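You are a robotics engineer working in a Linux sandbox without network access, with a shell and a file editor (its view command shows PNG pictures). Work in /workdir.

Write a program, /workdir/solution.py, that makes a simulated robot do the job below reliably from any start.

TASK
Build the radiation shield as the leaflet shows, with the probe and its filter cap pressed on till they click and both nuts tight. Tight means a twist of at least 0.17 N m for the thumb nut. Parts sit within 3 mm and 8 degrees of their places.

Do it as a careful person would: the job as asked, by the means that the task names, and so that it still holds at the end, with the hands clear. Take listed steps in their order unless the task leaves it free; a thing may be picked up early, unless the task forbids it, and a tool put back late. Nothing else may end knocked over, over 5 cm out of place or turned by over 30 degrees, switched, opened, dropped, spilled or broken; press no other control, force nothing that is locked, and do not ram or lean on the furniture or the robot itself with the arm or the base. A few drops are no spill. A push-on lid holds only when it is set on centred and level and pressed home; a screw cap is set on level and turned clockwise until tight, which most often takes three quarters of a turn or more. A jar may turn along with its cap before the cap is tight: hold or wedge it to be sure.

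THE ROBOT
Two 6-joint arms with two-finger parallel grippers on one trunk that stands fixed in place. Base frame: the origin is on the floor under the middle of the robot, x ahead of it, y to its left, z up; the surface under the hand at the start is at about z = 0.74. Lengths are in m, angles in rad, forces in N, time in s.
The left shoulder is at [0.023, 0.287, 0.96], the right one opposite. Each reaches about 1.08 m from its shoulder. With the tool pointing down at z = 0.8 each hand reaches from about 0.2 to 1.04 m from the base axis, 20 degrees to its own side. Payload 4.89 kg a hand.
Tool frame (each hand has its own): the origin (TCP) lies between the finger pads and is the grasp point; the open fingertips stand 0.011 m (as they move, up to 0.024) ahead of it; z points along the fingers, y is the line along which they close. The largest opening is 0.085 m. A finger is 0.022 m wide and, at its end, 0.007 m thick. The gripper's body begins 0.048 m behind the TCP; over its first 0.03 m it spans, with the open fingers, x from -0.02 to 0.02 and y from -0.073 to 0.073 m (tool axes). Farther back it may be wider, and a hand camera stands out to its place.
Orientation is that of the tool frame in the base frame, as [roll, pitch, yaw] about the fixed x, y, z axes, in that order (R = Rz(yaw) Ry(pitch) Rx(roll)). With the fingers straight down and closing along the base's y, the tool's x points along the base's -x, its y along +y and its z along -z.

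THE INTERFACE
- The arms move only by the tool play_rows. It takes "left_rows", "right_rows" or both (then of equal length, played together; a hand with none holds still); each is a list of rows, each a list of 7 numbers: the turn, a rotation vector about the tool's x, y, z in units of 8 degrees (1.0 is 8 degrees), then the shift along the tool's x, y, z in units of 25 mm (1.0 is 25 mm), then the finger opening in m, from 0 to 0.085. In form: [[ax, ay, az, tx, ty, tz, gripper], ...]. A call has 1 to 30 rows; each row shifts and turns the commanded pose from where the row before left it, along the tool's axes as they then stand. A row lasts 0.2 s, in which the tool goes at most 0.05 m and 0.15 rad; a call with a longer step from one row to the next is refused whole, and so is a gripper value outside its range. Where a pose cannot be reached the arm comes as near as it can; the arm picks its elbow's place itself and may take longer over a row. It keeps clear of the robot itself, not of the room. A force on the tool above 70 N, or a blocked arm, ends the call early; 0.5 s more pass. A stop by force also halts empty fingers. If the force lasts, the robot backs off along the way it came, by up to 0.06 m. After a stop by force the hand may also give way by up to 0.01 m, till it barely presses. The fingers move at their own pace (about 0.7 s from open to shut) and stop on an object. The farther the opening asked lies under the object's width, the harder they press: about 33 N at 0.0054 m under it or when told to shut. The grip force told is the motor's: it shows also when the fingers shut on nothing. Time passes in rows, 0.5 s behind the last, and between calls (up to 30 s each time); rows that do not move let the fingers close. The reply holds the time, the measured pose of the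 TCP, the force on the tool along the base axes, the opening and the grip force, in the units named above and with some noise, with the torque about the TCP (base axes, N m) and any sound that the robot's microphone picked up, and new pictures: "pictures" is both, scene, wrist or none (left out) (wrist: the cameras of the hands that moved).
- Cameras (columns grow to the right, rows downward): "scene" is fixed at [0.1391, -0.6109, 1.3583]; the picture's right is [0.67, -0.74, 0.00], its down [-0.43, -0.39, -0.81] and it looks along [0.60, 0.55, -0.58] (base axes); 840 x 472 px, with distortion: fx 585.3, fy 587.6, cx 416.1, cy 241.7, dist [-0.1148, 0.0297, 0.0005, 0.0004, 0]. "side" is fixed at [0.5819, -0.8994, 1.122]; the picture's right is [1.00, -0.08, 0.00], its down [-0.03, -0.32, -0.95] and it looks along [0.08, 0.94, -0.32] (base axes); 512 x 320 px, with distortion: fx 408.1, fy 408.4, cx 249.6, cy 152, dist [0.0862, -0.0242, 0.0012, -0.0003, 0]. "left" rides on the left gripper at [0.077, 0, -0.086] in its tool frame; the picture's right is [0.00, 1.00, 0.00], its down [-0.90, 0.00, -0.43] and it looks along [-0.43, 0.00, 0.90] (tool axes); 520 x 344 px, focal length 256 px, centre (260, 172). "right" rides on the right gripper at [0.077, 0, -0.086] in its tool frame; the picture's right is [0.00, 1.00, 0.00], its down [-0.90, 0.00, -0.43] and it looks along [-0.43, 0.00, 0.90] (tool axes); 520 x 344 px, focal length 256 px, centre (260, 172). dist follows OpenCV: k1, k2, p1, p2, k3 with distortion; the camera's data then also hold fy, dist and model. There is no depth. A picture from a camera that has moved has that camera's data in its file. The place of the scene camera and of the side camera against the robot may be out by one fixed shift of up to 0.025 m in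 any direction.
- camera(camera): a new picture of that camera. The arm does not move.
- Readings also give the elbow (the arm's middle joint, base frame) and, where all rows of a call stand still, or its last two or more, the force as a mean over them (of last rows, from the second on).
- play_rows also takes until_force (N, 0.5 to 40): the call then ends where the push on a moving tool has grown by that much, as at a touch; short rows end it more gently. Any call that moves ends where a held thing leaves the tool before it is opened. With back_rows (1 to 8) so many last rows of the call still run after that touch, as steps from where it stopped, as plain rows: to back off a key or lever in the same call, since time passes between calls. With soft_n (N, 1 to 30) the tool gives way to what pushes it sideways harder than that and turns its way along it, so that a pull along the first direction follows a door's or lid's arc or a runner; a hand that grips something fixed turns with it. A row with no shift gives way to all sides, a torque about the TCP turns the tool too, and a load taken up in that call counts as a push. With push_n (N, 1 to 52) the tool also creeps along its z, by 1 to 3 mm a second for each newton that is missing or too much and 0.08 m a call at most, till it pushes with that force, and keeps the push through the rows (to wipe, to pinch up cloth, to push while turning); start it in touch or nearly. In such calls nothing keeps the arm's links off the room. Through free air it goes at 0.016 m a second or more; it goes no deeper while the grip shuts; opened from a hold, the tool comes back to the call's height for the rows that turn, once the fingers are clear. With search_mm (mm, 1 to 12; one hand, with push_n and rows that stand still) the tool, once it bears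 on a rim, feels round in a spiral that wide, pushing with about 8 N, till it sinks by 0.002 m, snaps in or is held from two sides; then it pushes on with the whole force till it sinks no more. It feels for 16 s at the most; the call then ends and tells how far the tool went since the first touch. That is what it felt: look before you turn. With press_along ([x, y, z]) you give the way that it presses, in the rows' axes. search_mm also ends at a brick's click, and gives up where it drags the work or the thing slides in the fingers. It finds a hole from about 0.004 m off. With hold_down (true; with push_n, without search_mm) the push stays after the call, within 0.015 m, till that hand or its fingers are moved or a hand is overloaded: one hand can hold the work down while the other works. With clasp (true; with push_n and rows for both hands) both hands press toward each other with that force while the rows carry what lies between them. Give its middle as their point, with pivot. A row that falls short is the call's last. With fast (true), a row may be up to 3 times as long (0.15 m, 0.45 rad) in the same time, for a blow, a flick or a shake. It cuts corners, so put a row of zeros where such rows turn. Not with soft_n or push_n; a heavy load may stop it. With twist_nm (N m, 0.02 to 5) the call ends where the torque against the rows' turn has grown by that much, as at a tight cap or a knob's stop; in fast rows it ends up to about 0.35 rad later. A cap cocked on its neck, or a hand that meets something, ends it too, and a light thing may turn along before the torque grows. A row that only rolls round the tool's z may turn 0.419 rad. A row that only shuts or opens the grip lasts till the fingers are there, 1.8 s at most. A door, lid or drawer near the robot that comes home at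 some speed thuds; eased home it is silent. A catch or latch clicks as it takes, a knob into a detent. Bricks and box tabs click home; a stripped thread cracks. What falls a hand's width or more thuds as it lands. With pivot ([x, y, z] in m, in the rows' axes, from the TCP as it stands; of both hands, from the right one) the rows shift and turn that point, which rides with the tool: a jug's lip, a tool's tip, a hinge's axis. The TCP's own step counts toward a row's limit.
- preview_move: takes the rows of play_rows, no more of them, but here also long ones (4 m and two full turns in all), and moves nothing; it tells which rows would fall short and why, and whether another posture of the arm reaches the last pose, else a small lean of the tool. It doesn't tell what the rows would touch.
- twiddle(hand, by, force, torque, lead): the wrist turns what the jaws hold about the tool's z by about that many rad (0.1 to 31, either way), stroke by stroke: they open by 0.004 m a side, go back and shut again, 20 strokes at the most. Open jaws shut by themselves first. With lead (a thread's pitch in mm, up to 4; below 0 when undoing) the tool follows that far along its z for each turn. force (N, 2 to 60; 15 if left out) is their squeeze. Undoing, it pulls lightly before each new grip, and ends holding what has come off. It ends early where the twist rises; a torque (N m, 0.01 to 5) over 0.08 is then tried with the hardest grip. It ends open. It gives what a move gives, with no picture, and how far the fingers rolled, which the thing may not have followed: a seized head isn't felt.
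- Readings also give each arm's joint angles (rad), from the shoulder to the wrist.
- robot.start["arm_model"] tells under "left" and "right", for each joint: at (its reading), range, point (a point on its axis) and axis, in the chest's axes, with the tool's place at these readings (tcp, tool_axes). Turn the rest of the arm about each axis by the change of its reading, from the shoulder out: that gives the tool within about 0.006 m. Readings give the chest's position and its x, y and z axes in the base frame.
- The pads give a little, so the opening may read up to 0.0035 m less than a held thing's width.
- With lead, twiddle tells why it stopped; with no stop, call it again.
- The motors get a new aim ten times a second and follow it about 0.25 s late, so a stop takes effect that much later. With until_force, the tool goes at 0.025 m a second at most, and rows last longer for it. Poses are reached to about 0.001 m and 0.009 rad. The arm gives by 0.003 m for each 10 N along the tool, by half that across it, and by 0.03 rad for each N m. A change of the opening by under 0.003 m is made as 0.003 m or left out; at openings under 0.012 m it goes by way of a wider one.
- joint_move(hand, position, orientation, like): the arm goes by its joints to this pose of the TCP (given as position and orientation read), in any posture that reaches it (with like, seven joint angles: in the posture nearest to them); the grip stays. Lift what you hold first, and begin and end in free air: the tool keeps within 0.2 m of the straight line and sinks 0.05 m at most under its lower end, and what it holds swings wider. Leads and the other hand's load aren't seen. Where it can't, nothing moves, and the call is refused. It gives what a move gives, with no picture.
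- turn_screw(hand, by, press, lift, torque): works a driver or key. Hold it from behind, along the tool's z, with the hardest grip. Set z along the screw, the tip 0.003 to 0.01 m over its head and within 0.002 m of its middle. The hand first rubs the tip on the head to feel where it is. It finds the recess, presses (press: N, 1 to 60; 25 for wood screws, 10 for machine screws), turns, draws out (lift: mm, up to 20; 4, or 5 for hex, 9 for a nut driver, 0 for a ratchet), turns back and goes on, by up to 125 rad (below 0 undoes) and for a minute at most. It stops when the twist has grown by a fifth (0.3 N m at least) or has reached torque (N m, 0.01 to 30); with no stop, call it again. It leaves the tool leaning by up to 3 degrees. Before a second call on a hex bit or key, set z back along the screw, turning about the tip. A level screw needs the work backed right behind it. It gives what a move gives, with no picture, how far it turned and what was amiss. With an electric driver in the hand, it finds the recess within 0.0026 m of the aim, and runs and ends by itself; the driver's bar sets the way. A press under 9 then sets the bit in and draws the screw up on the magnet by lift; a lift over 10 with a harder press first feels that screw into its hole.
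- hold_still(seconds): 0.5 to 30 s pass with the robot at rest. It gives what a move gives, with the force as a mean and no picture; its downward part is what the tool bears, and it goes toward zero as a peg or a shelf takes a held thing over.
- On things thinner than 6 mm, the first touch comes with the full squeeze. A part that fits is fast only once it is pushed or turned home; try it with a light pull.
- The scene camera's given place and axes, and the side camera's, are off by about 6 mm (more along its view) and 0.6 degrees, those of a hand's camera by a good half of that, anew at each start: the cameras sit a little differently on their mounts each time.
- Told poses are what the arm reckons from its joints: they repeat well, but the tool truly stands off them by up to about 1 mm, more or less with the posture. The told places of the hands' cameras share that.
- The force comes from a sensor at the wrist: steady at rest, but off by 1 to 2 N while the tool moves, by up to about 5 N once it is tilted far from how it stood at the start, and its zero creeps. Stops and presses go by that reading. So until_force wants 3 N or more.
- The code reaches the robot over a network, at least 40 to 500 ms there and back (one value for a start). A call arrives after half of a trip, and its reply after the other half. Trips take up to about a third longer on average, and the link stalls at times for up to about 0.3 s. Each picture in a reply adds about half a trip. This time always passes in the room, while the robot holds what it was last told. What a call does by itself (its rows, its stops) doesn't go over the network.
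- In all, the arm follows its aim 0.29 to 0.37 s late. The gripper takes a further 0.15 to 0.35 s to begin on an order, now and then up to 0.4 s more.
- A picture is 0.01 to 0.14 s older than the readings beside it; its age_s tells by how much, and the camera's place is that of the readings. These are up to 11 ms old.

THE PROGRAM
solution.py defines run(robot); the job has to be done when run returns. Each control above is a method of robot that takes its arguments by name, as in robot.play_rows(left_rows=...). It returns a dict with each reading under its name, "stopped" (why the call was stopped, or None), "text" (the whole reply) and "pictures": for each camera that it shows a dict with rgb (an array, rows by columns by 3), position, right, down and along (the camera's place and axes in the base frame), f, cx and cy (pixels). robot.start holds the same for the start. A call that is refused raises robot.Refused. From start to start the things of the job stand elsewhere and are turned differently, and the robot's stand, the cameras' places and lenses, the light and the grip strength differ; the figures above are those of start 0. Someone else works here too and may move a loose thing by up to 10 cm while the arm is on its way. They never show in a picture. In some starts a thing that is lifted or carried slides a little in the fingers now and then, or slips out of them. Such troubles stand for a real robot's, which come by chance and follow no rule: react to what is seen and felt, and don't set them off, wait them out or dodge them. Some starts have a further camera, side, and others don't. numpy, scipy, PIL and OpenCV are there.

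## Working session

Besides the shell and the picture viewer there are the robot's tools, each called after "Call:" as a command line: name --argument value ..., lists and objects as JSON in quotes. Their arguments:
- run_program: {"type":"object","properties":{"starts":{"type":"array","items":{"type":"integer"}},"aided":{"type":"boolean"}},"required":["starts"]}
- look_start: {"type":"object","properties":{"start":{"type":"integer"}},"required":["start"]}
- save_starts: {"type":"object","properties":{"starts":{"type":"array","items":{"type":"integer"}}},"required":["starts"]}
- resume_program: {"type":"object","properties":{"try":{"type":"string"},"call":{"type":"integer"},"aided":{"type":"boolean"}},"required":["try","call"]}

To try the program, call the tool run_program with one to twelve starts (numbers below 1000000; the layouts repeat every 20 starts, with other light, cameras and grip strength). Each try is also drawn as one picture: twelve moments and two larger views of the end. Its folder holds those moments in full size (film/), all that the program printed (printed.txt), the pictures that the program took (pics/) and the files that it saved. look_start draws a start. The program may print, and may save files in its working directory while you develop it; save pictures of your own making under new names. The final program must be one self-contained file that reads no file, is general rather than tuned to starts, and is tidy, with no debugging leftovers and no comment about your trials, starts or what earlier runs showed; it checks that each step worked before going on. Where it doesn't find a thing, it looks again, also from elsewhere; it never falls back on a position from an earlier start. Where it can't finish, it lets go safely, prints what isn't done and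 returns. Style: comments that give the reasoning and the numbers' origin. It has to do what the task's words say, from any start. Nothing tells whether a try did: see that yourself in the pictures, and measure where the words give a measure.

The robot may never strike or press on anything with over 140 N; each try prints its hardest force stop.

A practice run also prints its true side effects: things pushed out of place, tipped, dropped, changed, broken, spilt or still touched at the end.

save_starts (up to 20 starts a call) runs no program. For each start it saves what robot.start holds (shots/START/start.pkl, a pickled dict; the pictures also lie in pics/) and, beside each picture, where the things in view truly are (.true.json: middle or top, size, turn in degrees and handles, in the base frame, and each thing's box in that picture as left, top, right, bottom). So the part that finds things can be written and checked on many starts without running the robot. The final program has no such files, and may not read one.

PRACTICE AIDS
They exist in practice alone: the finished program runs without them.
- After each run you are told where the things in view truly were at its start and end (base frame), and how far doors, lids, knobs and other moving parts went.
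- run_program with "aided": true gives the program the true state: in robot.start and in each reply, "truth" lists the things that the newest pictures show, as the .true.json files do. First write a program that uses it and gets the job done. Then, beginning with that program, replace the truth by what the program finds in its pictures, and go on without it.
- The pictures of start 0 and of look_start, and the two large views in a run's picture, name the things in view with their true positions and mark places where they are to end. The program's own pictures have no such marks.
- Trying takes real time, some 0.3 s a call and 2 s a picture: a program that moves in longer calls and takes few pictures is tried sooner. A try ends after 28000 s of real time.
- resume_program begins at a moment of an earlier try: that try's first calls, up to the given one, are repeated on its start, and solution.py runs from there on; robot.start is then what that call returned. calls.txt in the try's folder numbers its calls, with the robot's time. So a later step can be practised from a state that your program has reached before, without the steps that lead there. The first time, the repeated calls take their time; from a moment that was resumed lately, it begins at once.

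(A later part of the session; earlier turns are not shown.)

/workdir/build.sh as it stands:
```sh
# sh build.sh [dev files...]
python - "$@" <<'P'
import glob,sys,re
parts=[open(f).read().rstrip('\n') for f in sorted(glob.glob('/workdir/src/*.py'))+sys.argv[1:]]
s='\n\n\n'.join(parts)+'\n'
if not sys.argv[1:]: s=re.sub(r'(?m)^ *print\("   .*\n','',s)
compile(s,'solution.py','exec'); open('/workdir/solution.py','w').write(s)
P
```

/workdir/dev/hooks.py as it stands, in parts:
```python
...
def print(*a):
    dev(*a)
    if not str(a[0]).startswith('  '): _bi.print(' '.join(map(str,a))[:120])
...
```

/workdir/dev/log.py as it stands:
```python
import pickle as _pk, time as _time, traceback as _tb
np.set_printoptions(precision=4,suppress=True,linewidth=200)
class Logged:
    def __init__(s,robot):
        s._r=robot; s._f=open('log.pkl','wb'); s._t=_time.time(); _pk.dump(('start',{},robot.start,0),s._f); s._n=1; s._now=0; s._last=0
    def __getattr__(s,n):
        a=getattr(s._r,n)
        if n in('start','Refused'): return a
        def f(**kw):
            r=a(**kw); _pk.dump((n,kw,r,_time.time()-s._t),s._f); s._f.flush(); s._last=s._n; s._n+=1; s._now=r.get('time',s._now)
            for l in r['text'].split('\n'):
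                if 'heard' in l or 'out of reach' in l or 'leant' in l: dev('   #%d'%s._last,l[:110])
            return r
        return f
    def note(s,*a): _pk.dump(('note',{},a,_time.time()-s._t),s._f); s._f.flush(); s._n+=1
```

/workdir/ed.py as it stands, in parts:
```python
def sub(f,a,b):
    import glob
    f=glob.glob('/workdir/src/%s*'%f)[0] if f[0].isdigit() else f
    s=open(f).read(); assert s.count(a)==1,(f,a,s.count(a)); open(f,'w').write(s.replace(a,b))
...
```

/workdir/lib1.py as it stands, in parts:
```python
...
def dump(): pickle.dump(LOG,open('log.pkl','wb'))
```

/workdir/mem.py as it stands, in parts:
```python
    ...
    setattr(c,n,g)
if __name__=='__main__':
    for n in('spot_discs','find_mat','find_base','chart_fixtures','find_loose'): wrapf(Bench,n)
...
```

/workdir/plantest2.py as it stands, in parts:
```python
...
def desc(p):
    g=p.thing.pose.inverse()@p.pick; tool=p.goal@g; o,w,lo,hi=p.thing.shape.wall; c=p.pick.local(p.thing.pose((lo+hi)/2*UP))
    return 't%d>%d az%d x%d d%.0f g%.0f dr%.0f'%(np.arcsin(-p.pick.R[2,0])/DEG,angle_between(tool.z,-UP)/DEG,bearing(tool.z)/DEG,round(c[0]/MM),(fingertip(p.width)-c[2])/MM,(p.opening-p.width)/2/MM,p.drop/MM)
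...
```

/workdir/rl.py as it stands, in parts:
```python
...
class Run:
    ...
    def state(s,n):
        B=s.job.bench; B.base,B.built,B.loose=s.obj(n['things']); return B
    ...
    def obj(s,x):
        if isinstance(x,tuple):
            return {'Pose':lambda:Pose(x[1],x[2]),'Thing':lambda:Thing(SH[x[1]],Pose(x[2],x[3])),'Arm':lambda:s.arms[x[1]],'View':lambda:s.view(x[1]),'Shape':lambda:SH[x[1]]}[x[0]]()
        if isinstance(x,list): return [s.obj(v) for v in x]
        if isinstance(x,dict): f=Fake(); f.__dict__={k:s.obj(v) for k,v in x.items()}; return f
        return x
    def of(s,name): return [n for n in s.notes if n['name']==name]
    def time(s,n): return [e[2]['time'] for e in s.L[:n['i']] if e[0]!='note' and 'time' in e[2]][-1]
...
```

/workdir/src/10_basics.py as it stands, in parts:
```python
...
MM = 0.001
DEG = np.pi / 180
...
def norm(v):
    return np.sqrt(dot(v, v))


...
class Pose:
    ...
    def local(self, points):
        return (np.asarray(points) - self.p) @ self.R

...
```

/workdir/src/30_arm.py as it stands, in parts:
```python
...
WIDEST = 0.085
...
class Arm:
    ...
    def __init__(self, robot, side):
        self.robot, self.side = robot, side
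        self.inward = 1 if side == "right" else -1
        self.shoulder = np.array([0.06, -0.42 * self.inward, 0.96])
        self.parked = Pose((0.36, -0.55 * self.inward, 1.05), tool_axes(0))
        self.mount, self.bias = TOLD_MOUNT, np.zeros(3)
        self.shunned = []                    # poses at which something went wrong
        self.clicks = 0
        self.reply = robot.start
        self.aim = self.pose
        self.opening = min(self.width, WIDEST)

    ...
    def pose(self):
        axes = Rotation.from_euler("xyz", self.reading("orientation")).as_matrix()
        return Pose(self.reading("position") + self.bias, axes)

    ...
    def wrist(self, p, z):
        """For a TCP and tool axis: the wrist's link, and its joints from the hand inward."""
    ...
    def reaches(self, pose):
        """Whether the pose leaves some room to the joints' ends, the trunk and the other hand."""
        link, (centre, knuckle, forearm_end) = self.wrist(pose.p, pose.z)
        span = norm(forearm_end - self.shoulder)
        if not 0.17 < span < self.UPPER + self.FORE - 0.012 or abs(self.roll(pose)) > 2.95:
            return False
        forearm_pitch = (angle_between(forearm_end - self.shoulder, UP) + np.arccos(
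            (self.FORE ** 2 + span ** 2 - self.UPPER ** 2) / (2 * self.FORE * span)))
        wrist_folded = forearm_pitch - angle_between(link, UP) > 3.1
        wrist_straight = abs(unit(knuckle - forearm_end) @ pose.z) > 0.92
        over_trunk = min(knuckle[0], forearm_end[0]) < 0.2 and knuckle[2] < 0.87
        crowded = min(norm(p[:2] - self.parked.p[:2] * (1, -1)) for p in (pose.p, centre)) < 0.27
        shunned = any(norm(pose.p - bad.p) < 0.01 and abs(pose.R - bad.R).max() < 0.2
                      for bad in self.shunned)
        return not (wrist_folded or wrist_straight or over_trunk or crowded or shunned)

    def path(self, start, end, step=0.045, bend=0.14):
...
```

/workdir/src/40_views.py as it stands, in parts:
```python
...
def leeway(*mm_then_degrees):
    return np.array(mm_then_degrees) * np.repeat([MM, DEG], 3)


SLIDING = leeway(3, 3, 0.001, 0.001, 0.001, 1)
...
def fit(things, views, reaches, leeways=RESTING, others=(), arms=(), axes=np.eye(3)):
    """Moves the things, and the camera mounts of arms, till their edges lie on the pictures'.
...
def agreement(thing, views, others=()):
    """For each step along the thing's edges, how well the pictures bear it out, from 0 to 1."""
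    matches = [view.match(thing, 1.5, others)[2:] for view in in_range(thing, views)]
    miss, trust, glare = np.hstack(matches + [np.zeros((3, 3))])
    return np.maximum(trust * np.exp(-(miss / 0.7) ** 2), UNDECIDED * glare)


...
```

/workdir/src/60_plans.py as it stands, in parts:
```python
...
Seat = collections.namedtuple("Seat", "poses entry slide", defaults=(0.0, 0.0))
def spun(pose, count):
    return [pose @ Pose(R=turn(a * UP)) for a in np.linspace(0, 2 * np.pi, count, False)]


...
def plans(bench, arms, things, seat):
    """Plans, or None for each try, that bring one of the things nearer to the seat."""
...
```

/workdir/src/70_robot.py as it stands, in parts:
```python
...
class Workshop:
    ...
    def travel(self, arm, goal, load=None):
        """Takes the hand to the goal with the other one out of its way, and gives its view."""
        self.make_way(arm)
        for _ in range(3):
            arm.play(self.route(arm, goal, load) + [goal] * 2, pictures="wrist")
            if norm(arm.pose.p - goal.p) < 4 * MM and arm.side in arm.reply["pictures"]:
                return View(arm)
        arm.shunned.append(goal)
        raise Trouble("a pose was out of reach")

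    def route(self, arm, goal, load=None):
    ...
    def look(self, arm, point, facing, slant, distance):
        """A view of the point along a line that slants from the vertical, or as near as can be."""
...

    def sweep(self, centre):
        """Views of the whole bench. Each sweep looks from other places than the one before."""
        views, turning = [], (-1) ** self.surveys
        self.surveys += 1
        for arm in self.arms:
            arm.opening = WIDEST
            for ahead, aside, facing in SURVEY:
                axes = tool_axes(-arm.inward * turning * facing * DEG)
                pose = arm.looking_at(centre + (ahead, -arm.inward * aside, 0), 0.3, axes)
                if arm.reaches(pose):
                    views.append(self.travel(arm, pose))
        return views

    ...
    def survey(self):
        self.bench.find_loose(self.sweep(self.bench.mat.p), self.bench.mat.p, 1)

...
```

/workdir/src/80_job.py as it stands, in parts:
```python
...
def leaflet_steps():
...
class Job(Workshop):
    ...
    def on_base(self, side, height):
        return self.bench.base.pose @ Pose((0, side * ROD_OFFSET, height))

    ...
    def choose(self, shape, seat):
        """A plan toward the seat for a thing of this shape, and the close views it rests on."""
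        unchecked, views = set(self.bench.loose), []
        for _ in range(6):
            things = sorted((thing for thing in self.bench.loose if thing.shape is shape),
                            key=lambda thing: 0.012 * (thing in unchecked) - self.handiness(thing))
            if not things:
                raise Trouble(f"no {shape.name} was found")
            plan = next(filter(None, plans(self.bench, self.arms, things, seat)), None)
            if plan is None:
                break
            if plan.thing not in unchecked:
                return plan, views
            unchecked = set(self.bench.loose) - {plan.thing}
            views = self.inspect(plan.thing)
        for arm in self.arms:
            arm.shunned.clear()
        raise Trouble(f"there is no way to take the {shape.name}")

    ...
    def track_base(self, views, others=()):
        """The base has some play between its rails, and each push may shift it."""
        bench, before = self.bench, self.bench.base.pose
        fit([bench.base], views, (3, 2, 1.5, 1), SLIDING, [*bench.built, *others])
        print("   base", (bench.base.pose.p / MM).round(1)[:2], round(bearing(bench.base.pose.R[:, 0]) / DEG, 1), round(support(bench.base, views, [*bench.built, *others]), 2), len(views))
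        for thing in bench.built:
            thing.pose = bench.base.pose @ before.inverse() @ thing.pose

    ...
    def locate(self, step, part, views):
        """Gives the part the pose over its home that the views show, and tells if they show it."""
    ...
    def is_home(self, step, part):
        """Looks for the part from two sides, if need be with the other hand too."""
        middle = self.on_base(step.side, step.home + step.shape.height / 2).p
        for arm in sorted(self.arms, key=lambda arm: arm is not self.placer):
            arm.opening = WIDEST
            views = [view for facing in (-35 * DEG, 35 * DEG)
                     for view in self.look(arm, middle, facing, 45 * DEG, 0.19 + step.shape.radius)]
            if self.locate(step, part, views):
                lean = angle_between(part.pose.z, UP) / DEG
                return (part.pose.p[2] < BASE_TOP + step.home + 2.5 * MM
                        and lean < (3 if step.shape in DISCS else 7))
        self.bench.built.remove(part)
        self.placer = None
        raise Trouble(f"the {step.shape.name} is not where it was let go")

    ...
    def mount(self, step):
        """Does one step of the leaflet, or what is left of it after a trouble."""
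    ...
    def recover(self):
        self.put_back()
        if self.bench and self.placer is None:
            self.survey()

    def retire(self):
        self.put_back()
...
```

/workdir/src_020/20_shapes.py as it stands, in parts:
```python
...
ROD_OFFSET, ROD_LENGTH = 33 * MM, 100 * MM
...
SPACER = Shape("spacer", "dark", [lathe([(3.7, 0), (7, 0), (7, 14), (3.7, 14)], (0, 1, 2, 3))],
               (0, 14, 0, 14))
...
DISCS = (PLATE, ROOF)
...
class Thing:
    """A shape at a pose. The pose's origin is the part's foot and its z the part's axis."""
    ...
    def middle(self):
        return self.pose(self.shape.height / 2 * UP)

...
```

View /workdir/v/a.png

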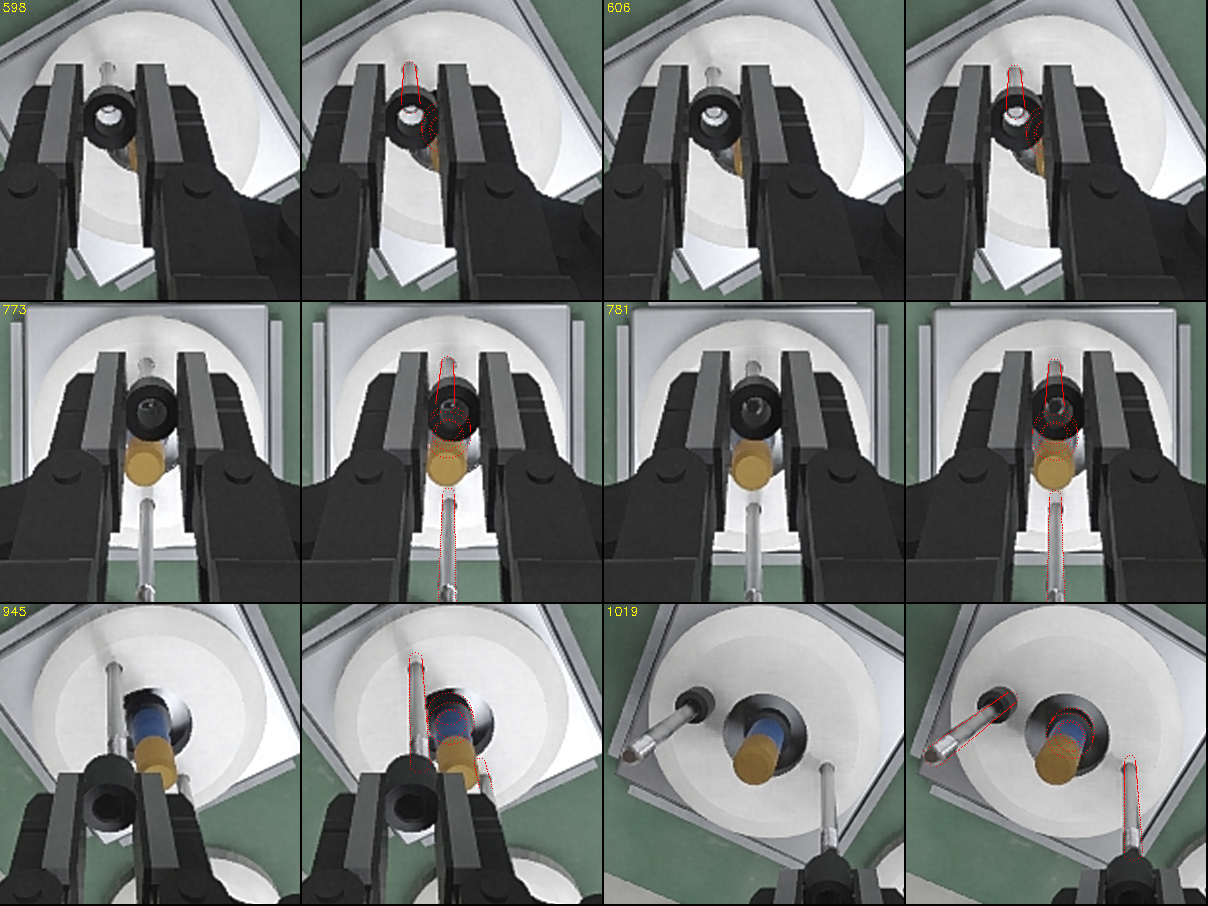

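```bash
cd /workdir && nproc && free -g | head -2 && cat > q6.py <<'E'
exec(open('rl.py').read())
from multiprocessing import Pool
LW=(3,0.3,0.2,0.15,0.1)
def one(name):
    R=Run(name); out=[]
    N=R.notes; anchor=None
    for k,n in enumerate(N):
        if n['name'] in('explore','is_home'): anchor=n; first=True
        if n['name']=='sight' and n['result'] and anchor and first:
            seen=R.obj(n['result'])
            if seen.shape in DISCS or seen.middle[2]>0.95: continue
            first=False
            v=R.obj(n['before'][1]); row=[]
            for lw in LW:
                B=R.state(anchor); b0=B.base.pose
                side=np.round(b0.local(seen.middle)[1]/ROD_OFFSET)
                fit([B.base],[v],(3,2,1.5,1),leeway(lw,lw,.001,.001,.001,min(1,lw*1.5)),B.built+[seen])
                row.append((B.base.pose((0,side*ROD_OFFSET,0))-b0((0,side*ROD_OFFSET,0)))[:2]/MM)
            out.append((name,R.time(n),seen.shape.name,len(agreement(B.base,[v],B.built+[seen])),np.array(row)))
    return out
if __name__=='__main__':
    names=[d[5:].replace('_start','_') for d in sorted(glob.glob('runs/025*')+glob.glob('runs/019*'))]
    with Pool(3) as p: O=sum(p.map(one,names),[])
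    pickle.dump(O,open('q6.pkl','wb'))
    A=np.array([o[4] for o in O]); D=norm(A)
    print(len(O)); print(np.percentile(D,(50,90,97,100),axis=0))
    for o in sorted(O,key=lambda o:-norm(o[4][0]))[:14]: print(o[0],round(o[1]),o[2],o[3],o[4][0],norm(o[4]))
E
time python3 q6.py; grep -c "try 1" runs/025*/dev.txt runs/019*/dev.txt | tr '\n' ' '
```

```text
2
               total        used        free      shared  buff/cache   available
Mem:               3           0           3           0           0           3
323
[[0.36 0.19 0.14 0.11 0.07]
 [0.76 0.4  0.32 0.25 0.16]
 [1.13 0.59 0.43 0.33 0.21]
 [1.92 0.78 0.61 0.48 0.31]]
025_615 598 spacer 81 [-0.8  -1.74] [1.92 0.25 0.18 0.11 0.05]
019_400 1755 thumb nut 36 [ 1.43 -0.88] [1.67 0.06 0.03 0.02 0.01]
025_618 1422 thumb nut 38 [ 1.37 -0.59] [1.49 0.09 0.04 0.02 0.01]
025_409 722 spacer 109 [0.63 1.33] [1.47 0.2  0.15 0.1  0.05]
019_417 276 filter cap 470 [ 1.41 -0.16] [1.42 0.68 0.4  0.26 0.13]
025_600 1619 thumb nut 40 [ 1.2  -0.61] [1.35 0.14 0.07 0.04 0.02]
025_507 958 spacer 122 [-1.22 -0.46] [1.3  0.19 0.16 0.13 0.08]
019_118 1308 spacer 143 [1.18 0.55] [1.3  0.31 0.18 0.11 0.05]
019_115 750 spacer 181 [-0.01 -1.24] [1.24 0.22 0.12 0.06 0.03]
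019_405 1394 spacer 142 [0.76 0.84] [1.13 0.29 0.24 0.2  0.12]
025_514 1099 spacer 83 [-1.12  0.1 ] [1.13 0.26 0.17 0.13 0.07]
025_513 1111 thumb nut 28 [0.97 0.55] [1.11 0.19 0.1  0.06 0.03]
025_618 940 spacer 97 [1.04 0.27] [1.08 0.78 0.57 0.32 0.1 ]
019_418 661 spacer 198 [-0.9  -0.54] [1.05 0.2  0.16 0.13 0.09]
runs/025_start409/dev.txt:0 runs/025_start505/dev.txt:0 runs/025_start507/dev.txt:1 runs/025_start513/dev.txt:0 runs/025_start514/dev.txt:0 runs/025_start517/dev.txt:0 runs/025_start600/dev.txt:2 runs/025_start604/dev.txt:0 runs/025_start608/dev.txt:0 runs/025_start612/dev.txt:0 runs/025_start615/dev.txt:3 runs/025_start618/dev.txt:0 runs/019_start115/dev.txt:1 runs/019_start118/dev.txt:11 runs/019_start400/dev.txt:0 runs/019_start404/dev.txt:0 runs/019_start405/dev.txt:11 runs/019_start408/dev.txt:0 runs/019_start409/dev.txt:52 runs/019_start411/dev.txt:1 runs/019_start412/dev.txt:0 runs/019_start417/dev.txt:0 runs/019_start418/dev.txt:0 runs/019_start419/dev.txt:0 
real	0m16.665s
user	0m27.526s
sys	0m2.043s
```

```bash
cd /workdir && grep -B16 -A14 "nut did not go on" runs/025_start600/dev.txt | cut -c1-170; for f in runs/025*/dev.txt; do echo $f snap $(grep -c "heard: snap" $f) press $(grep -c "  press" $f) reach $(grep -c -E "leant|out of reach" $f) other $(grep heard $f | grep -v snap | sed 's/.*heard//' | tr '\n' ' '); done
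```

```text
1588    base [800.9 -10.4] 0.1 0.65 2
1588    built thumb nut [-0.2  0.  -0.2] 1.3 [0.74 0.74 0.18] 0.1 2
1596 PICK thumb nut right at [ 683. -416.  752.] lean 90 t-14>75 az-14 x0 d3 g5 dr0
1604    hover 0.73 [ 0. -0.  0.]
1619    sight 0.81 [ 0. -0.  0.] [-0. -0.  0.] 23.1 0.81
1619    base [802. -11.] 0.0 0.71 1
1623    try 0 depth 0.1 short 10.9 [ 0.4 -0.2] [0.6 0.7 1.4]
1626    sight 0.78 [0.1 0.  0. ] [ 0. -0. -0.] 23.1 0.78
1626    base [803.6 -11.3] -0.1 0.73 1
1630    try 1 depth 0.0 short 11.0 [-0.   0.3] [-0.3  0.9  1.1]
1635    try 2 depth 1.9 short 9.1 [-0.8 -0.1] [-1.   0.  -0.5]
1640    try 3 depth 0.0 short 11.0 [ 0.  -0.1] [0.  1.1 2.1]
1645    try 4 depth 0.1 short 10.9 [ 0.1 -0. ] [0.4 1.2 1.7]
1650    try 5 depth -0.1 short 11.1 [-0.  -0.1] [-0.2 -0.2  2.5]
1654    try 6 depth 0.1 short 10.9 [-0.1  0.1] [0.3 0.9 0.1]
1659    try 7 depth -0.1 short 11.1 [ 0.  -0.2] [-0.2  0.8  2.1]
1660 Trouble with the left thumb nut: the thumb nut did not go on.
1763 PICK thumb nut right at [ 684. -416.  752.] lean 90 t0>0 az90 x0 d3 g5 dr0
1772    hover 0.72 [-0.1 -0.  -0.1]
1788 Trouble with the left thumb nut: the held thing left the tool.
1890 PICK thumb nut left at [758. 188. 760.] lean 180 t45>-45 az-89 x6 d-0 g5 dr2
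1901    hover 0.79 [-0.  -0.1 -0. ]
1929 PICK thumb nut left at [754. 206. 762.] lean 90 t14>-75 az119 x0 d3 g5 dr0
1935    hover 0.79 [-0.  -0.  -0.2]
1953    sight 0.8 [-0.2  0.1 -0.2] [-0. -0. -0.] 23.1 0.8
1953    base [803.  -11.9] -0.0 0.16 1
1957    try 0 depth 0.4 short 10.6 [-0.3 -0.3] [-0.2  5.9 -0.1]
1960    sight 0.8 [ 0. -0.  0.] [-0. -0. -0.] 23.1 0.8
1960    base [802.2 -12.9] -0.0 0.3 1
1964    try 1 depth 0.4 short 10.6 [0.4 0.7] [-0.8  5.4 -0.2]
1969    try 2 depth 0.2 short 10.8 [-0.7 -0. ] [-0.7  5.5 -0.3]
runs/025_start409/dev.txt snap 2 press 3 reach 0 other
runs/025_start505/dev.txt snap 2 press 3 reach 0 other
runs/025_start507/dev.txt snap 2 press 3 reach 0 other
runs/025_start513/dev.txt snap 2 press 3 reach 0 other
runs/025_start514/dev.txt snap 2 press 3 reach 0 other
runs/025_start517/dev.txt snap 2 press 3 reach 0 other
runs/025_start600/dev.txt snap 2 press 3 reach 0 other
runs/025_start604/dev.txt snap 2 press 3 reach 0 other
runs/025_start608/dev.txt snap 2 press 3 reach 0 other
runs/025_start612/dev.txt snap 2 press 4 reach 0 other
runs/025_start615/dev.txt snap 2 press 3 reach 24 other
runs/025_start618/dev.txt snap 2 press 3 reach 0 other
```

```bash
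cd /workdir && grep -A22 "^1969" runs/025_start600/dev.txt | cut -c1-150; grep -B6 -A8 "try 1" runs/025_start507/dev.txt | cut -c1-150; cat ed.py; cat plantest2.py; sed -n 553,556p runs/025_start615/calls.txt | cut -c1-200
```

```text
1969    try 2 depth 0.2 short 10.8 [-0.7 -0. ] [-0.7  5.5 -0.3]
1975    try 3 depth 9.7 short 1.3 [-0.5  0.6] [-3.1  5.7  1.2]
1987    base [801.6 -13. ] -0.1 0.47 2
1987    built thumb nut [-0.7  2.3  5.4] 1.6 [0.39 0.67 0.66] 0.13 2
2014    tw None 3.997 [-0.3  0.3 -0.7] 0.0353
2034    tw None 3.997 [-0.   0.5 -0.8] 0.0353
2054    tw None 3.997 [ 0.1  0.5 -0.3] 0.0353
2083    tw None 3.997 [-0.1  0.3 -0.7] 0.0353
2103    tw None 3.997 [-0.5  1.  -0.1] 0.0353
2124    tw None 3.997 [-0.2  1.  -1. ] 0.0353
2152    tw None 3.997 [-0.2  1.  -1. ] 0.0353
2172    tw None 3.997 [-0.3  1.  -0.2] 0.0353
2192    tw None 3.997 [-0.8  1.2 -0.2] 0.0353
2220    tw the twist at the wrist rose to the torque asked for 2.897 [-0.2  1.1 -0.6] 0.0353
2227    base [801.7 -12.9] -0.1 0.35 2
2227    built thumb nut [-0.9  2.4 -0.9] 2.2 [0.67 0.45 0.12] 0.08 2
2232 The shield is built.
2232 end sim 2232 real 4478 cpu 226
 376    hover 0.92 [0.  0.1 0. ]
 391    sight 0.79 [-0.2 -0.3 -0.1] [-0.  0. -0.] 15.6 0.79
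 391    base [500.  -10.1] 0.0 0.83 1
 396    try 0 depth 1.5 short 7.1 [0.3 0.2] [ 0.8  1.4 -2.8]
 400    sight 0.76 [ 0. -0.  0.] [-0.  0. -0.] 15.6 0.76
 400    base [500.1 -10.1] 0.0 0.82 1
 405    try 1 depth 8.5 short 0.1 [-0.  -0.5] [ 1.6  1.4 -1.9]
 419    base [499.9 -10.1] 0.1 0.75 2
 419    built filter cap [ 0.4 -0.2  0.9] 0.6 [0.83 0.84 0.52] 0 2
 429    #131 heard: snap
 429    press 15 2 [500.7 -10.1 843.9] [ 0.4 -0.3  1.3] 0.0
 444    base [500.1 -10.3] 0.1 0.75 2
 444    built filter cap [ 0.1  0.1 -0.4] 0.9 [0.84 0.65 0.41] 0 2
 451 PICK spacer right at [ 452. -296.  757.] lean 0 t0>0 az45 x0 d5 g5 dr32
 457    hover 0.79 [-0.  -0.1 -0. ]
def sub(f,a,b):
    import glob
    f=glob.glob('/workdir/src/%s*'%f)[0] if f[0].isdigit() else f
    s=open(f).read(); assert s.count(a)==1,(f,a,s.count(a)); open(f,'w').write(s.replace(a,b))
def between(f,a,b,new):
    import glob
    f=glob.glob('/workdir/src/%s*'%f)[0] if f[0].isdigit() else f
    s=open(f).read(); i=s.index(a); j=s.index(b,i) if b else len(s); open(f,'w').write(s[:i]+new+s[j:])
exec(open('rl.py').read())
def desc(p):
    g=p.thing.pose.inverse()@p.pick; tool=p.goal@g; o,w,lo,hi=p.thing.shape.wall; c=p.pick.local(p.thing.pose((lo+hi)/2*UP))
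    return 't%d>%d az%d x%d d%.0f g%.0f dr%.0f'%(np.arcsin(-p.pick.R[2,0])/DEG,angle_between(tool.z,-UP)/DEG,bearing(tool.z)/DEG,round(c[0]/MM),(fingertip(p.width)-c[2])/MM,(p.opening-p.width)/2/MM,p.drop/MM)
def seats(J):
    yield PROBE,Seat(spun(J.on_base(0,4*MM),24),8*MM),J.on_base(0,1.5*MM)
    yield CAP,Seat(spun(J.on_base(0,39.7*MM),24),12*MM,5*MM),J.on_base(0,39.7*MM)
    for k in range(5):
        for sh,side,h,bore in((SPACER,-1,k*STOREY,0),(SPACER,1,k*STOREY,0),(PLATE if k<4 else ROOF,0,k*STOREY+.014-DECK,DECK)):
            e=ROD_LENGTH-h-bore; yield sh,Seat(spun(J.on_base(side,h),2 if sh in DISCS else 24),e,e-.01),J.on_base(side,h)
    for side in(-1,1): yield NUT,Seat(spun(J.on_base(side,ROD_LENGTH-.011),24),.011),J.on_base(side,5*STOREY)
for s in sys.argv[2:]:
    R=Run(s); J=R.job; B=J.bench; del R; out=[]; T0=time.time()
    for shape,seat,final in seats(J):
        for k in range(5):
            t0=time.time(); th=sorted([t for t in B.loose if t.shape is shape],key=J.handiness,reverse=True)
            p=next(filter(None,plans(B,J.arms,th,seat)),None); dt=' %.0fs'%(time.time()-t0) if time.time()-t0>3 else ''
            if p is None: out.append(shape.name[-5:]+' NONE(%d)'%len(th)+dt); break
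            if sys.argv[1]=='v' or abs(p.pick.z[2])<.98 or p.opening-p.width<.009 or p.seat is not seat or p.arm is not nearest_first(J.arms,p.thing)[0]: out.append('%s%s %s %s%s'%(p.thing.shape.name[-4:],'*%d'%(angle_between(p.goal.z,UP)/DEG+.5) if p.seat is not seat else '',p.arm.side[0],desc(p),dt))
            B.loose.remove(p.thing)
            if p.seat is seat: break
            B.loose.append(Thing(p.thing.shape,p.goal))
        B.built.append(Thing(shape,final))
    print(s,'%.0fs'%(time.time()-T0),' | '.join(out),flush=True)
553 1980.5 s play_rows
554 1984.7 s play_rows
555 1987.7 s play_rows
556 1992.0 s play_rows
```

```bash
cd /workdir && cat > q7.py <<'E'
exec(open('rl.py').read())
R=Run('025_615')
a=R.arms['left']; o=R.arms['right']
for i in (553,555,580,582,608,635,661,688):
    a.reply=R.L[i][2]; p=a.pose; J=a.wrist(p.p,p.z)[1]
    print(i,p.p,[round(norm((q-o.shoulder)[:2]),3) for q in (p.p,p(a.mount.p),*J)],J[:,2],[l for l in a.reply['text'].split('\n') if 'reach' in l][0][60:260])
print(a.reply['right_elbow'],a.reply['right_joint angles'])
E
python3 q7.py
```

```text
553 [ 0.25 -0.24  0.83] [np.float64(0.265), np.float64(0.221), np.float64(0.264), np.float64(0.308), np.float64(0.425)] [1.07 1.07 1.07] w 21 (row 21: the arm would meet the other arm; short by 0.018 m and 0.017 rad)
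555 [ 0.25 -0.24  0.83] [np.float64(0.263), np.float64(0.219), np.float64(0.262), np.float64(0.305), np.float64(0.423)] [1.07 1.07 1.07] w 3 (row 3: the arm would meet the other arm; short by 0.03 m and 0.052 rad)
580 [ 0.25 -0.23  0.83] [np.float64(0.27), np.float64(0.334), np.float64(0.269), np.float64(0.312), np.float64(0.43)] [1.07 1.07 1.07] w 2 (row 2: the arm would meet the other arm; short by 0.013 m and 0.035 rad)
582 [ 0.25 -0.23  0.83] [np.float64(0.27), np.float64(0.334), np.float64(0.269), np.float64(0.313), np.float64(0.43)] [1.07 1.07 1.07] w 3 (row 3: the arm would meet the other arm; short by 0.035 m and 0.07 rad)
608 [ 0.25 -0.2   0.84] [np.float64(0.291), np.float64(0.249), np.float64(0.258), np.float64(0.324), np.float64(0.425)] [1.08 1.07 1.07] w 3 (row 3: the arm would meet the other arm; short by 0.033 m and 0.052 rad)
635 [ 0.25 -0.2   0.84] [np.float64(0.289), np.float64(0.338), np.float64(0.256), np.float64(0.321), np.float64(0.423)] [1.08 1.07 1.07] w 3 (row 3: the arm would meet the other arm; short by 0.033 m and 0.07 rad)
661 [ 0.25 -0.19  0.84] [np.float64(0.304), np.float64(0.261), np.float64(0.238), np.float64(0.328), np.float64(0.393)] [1.03 1.01 1.01] w 3 (row 3: the arm would meet the other arm; short by 0.039 m and 0.07 rad)
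688 [ 0.25 -0.19  0.84] [np.float64(0.304), np.float64(0.321), np.float64(0.238), np.float64(0.328), np.float64(0.392)] [1.03 1.01 1.01] w 3 (row 3: the arm would meet the other arm; short by 0.039 m and 0.087 rad)
[-0.063, -0.274, 1.3401] [-0.834, -0.466, 0.0, 2.157, 1.688, 1.569, -0.838]
```

```bash
cd /workdir && cp -r src src_025 && cat > e1.py <<'E'
from ed import *
sub('30','''        self.shunned = []                    # poses at which something went wrong
''','''        self.shunned = []                    # poses at which something went wrong
        self.barred = []                     # places that the arm did not get to
''')
sub('30','''        """Whether the pose leaves some room to the joints' ends, the trunk and the other hand."""''',
'''        """Whether the pose leaves some room to the joints' ends, the trunk and the other arm."""''')
sub('30','''        crowded = min(norm(p[:2] - self.parked.p[:2] * (1, -1)) for p in (pose.p, centre)) < 0.27
''','''        crowded = any(norm(own[:2] - other[:2] * (1, -1)) < 0.29
                      for own in (pose.p, centre) for other in (self.parked.p, self.shoulder))
''')
sub('30','''        return not (wrist_folded or wrist_straight or over_trunk or crowded or shunned)
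''','''        barred = sum(norm(pose.p - place) < 0.05 for place in self.barred) > 1
        return not (wrist_folded or wrist_straight or over_trunk or crowded or shunned or barred)
''')
sub('70','''        arm.shunned.append(goal)
''','''        arm.shunned.append(goal)
        arm.barred.append(goal.p)
''')
sub('80','''            arm.shunned.clear()
''','''            arm.shunned, arm.barred = [], []
''')
sub('80','''        fit([bench.base], views, (3, 2, 1.5, 1), SLIDING, [*bench.built, *others])
''','''        # So little leeway still follows a clear view, but not a few edges between the fingers.
        play = leeway(0.3, 0.3, 0.001, 0.001, 0.001, 0.45) * max(len(views), 1)
        fit([bench.base], views, (3, 2, 1.5, 1), play, [*bench.built, *others])
''')
sub('70','''    def sweep(self, centre):
''','''    def look_round(self, arm, point, distance):
        """Two slanted views of the point, one from either side."""
        arm.opening = WIDEST
        return [view for facing in (-35 * DEG, 35 * DEG)
                for view in self.look(arm, point, facing, 45 * DEG, distance)]

    def sweep(self, centre):
''')
sub('80','''            arm.opening = WIDEST
            views = [view for facing in (-35 * DEG, 35 * DEG)
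                     for view in self.look(arm, middle, facing, 45 * DEG, 0.19 + step.shape.radius)]
            if self.locate(step, part, views):
''','''            if self.locate(step, part, self.look_round(arm, middle, 0.19 + step.shape.radius)):
''')
sub('80','''        if self.bench and self.placer is None:
            self.survey()
''','''        if self.bench and self.placer is None:
            self.survey()
            self.track_base(self.look_round(self.arms[1], self.on_base(0, 0.07).p, 0.2))
''')
E
python3 e1.py && cat > q8.py <<'E'
exec(open('rl.py').read())
exec(open('plantest2.py').read().split('def seats')[0].split('\n',1)[1])
R=Run('025_615'); J=R.job
n=[n for n in R.of('is_home')][-1]; B=R.state(n)
step=list(leaflet_steps())[-4]; print(step.name)
seat=Seat(spun(J.on_base(step.side,step.rests),24),step.meets-step.rests,step.slide)
for k in range(4):
    t0=time.time(); th=[t for t in B.loose if t.shape is SPACER]
    p=next(filter(None,plans(B,J.arms,th,seat)),None)
    print(p and (p.arm.side,desc(p),p.seat is seat,p.goal.p,p.goal.z),time.time()-t0)
    if p is None or p.seat is seat: break
    B.loose.remove(p.thing); B.loose.append(Thing(p.thing.shape,p.goal))
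E
python3 q8.py; python3 plantest2.py q 025_600 025_604 025_608 025_612 025_615 025_618 025_409 025_505 025_507 025_513 025_514 025_517 019_411 | cut -c1-700
```

```text
the left spacer under the roof
('right', 't-25>25 az-150 x-6 d1 g4 dr0', True, array([0.45, 0.02, 0.83]), array([-0.,  0.,  1.])) 3.659308671951294
025_600 12s robe r t25>64 az89 x0 d2 g5 dr0 |  cap*90 r t0>0 az0 x3 d3 g4 dr0 |  cap l t25>65 az14 x0 d2 g5 dr2 |  nut r t-14>74 az-30 x0 d3 g5 dr0
025_604 11s robe r t-45>45 az15 x-3 d0 g5 dr0 |  cap r t15>75 az-89 x0 d3 g5 dr5 | acer r t15>75 az-89 x0 d2 g5 dr8
025_608 13s robe*90 r t14>14 az0 x6 d3 g5 dr0 | robe l t25>64 az90 x0 d2 g5 dr0 |  cap r t14>74 az-90 x0 d3 g5 dr5 | acer r t0>0 az-110 x6 d5 g4 dr3
025_612 18s acer*0 r t0>0 az30 x-6 d5 g4 dr0 5s | robe*90 r t0>0 az179 x0 d3 g5 dr0 | robe r t25>65 az89 x0 d2 g5 dr0 |  cap r t-24>64 az14 x0 d1 g5 dr2 | acer r t0>0 az94 x-6 d5 g4 dr0
025_615 18s robe r t25>64 az-90 x3 d3 g5 dr0 |  cap r t14>74 az-90 x0 d3 g5 dr5 | acer r t-24>25 az-120 x-6 d3 g2 dr13 5s | acer r t-24>25 az-120 x-6 d3 g5 dr8 | acer r t0>0 az-81 x6 d5 g4 dr0
025_618 19s robe r t15>74 az-90 x0 d3 g5 dr0 |  cap r t14>75 az-90 x-6 d1 g4 dr0 | acer r t15>74 az134 x3 d3 g5 dr11 | acer r t14>75 az-90 x3 d3 g5 dr11 |  nut*90 r t-45>45 az0 x-6 d-0 g4 dr2 11s |  nut l t-14>74 az-30 x0 d3 g5 dr0
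025_409 13s robe r t25>65 az-90 x3 d3 g5 dr0 |  cap r t14>74 az-90 x0 d3 g5 dr5 | acer r t-14>14 az-135 x-6 d3 g5 dr13
025_505 18s robe r t25>64 az-90 x0 d1 g5 dr0 |  cap*90 r t0>0 az179 x0 d3 g5 dr0 |  cap l t25>64 az0 x0 d2 g5 dr2 | acer r t-15>15 az-120 x-6 d4 g5 dr13 | acer r t-14>15 az-135 x0 d2 g5 dr0 | acer r t-15>15 az119 x6 d-0 g4 dr0 4s |  nut r t-14>15 az-135 x0 d7 g5 dr0
025_507 18s robe r t25>65 az-89 x0 d1 g5 dr0 |  cap*90 r t0>0 az0 x3 d3 g5 dr0 |  cap l t14>74 az90 x0 d3 g5 dr5 | acer r t-14>15 az-134 x-6 d4 g5 dr30 | acer r t-14>15 az-149 x-6 d4 g2 dr0 4s | acer r t0>0 az-71 x6 d5 g4 dr0
025_513 16s robe r t25>64 az89 x3 d3 g5 dr0 |  cap r t-35>54 az14 x-3 d1 g5 dr5 | acer r t15>15 az59 x6 d4 g5 dr30
025_514 13s robe r t25>64 az89 x0 d1 g5 dr0 |  cap r t-35>54 az0 x-3 d2 g5 dr5 | acer r t-14>75 az-15 x-3 d3 g5 dr17
025_517 16s robe r t25>64 az89 x3 d3 g5 dr0 |  cap r t-25>64 az0 x0 d2 g5 dr2 | acer r t-15>74 az-15 x-6 d3 g5 dr20
019_411 15s robe r t25>65 az90 x0 d1 g5 dr0 |  cap r t-25>64 az-14 x0 d1 g5 dr2 | acer*90 r t0>0 az-90 x6 d3 g5 dr0 | acer l t14>75 az-119 x3 d3 g5 dr11
```

```bash
cd /workdir && sh build.sh && awk 'length>100' solution.py; python3 -m pyflakes solution.py 2>/dev/null; sh build.sh dev/log.py dev/hooks.py && python3 -c "import solution"; df -h . | tail -1; du -sh runs
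```

```text
/dev/vda        252G   13G   69G  16% /
11G	runs
```

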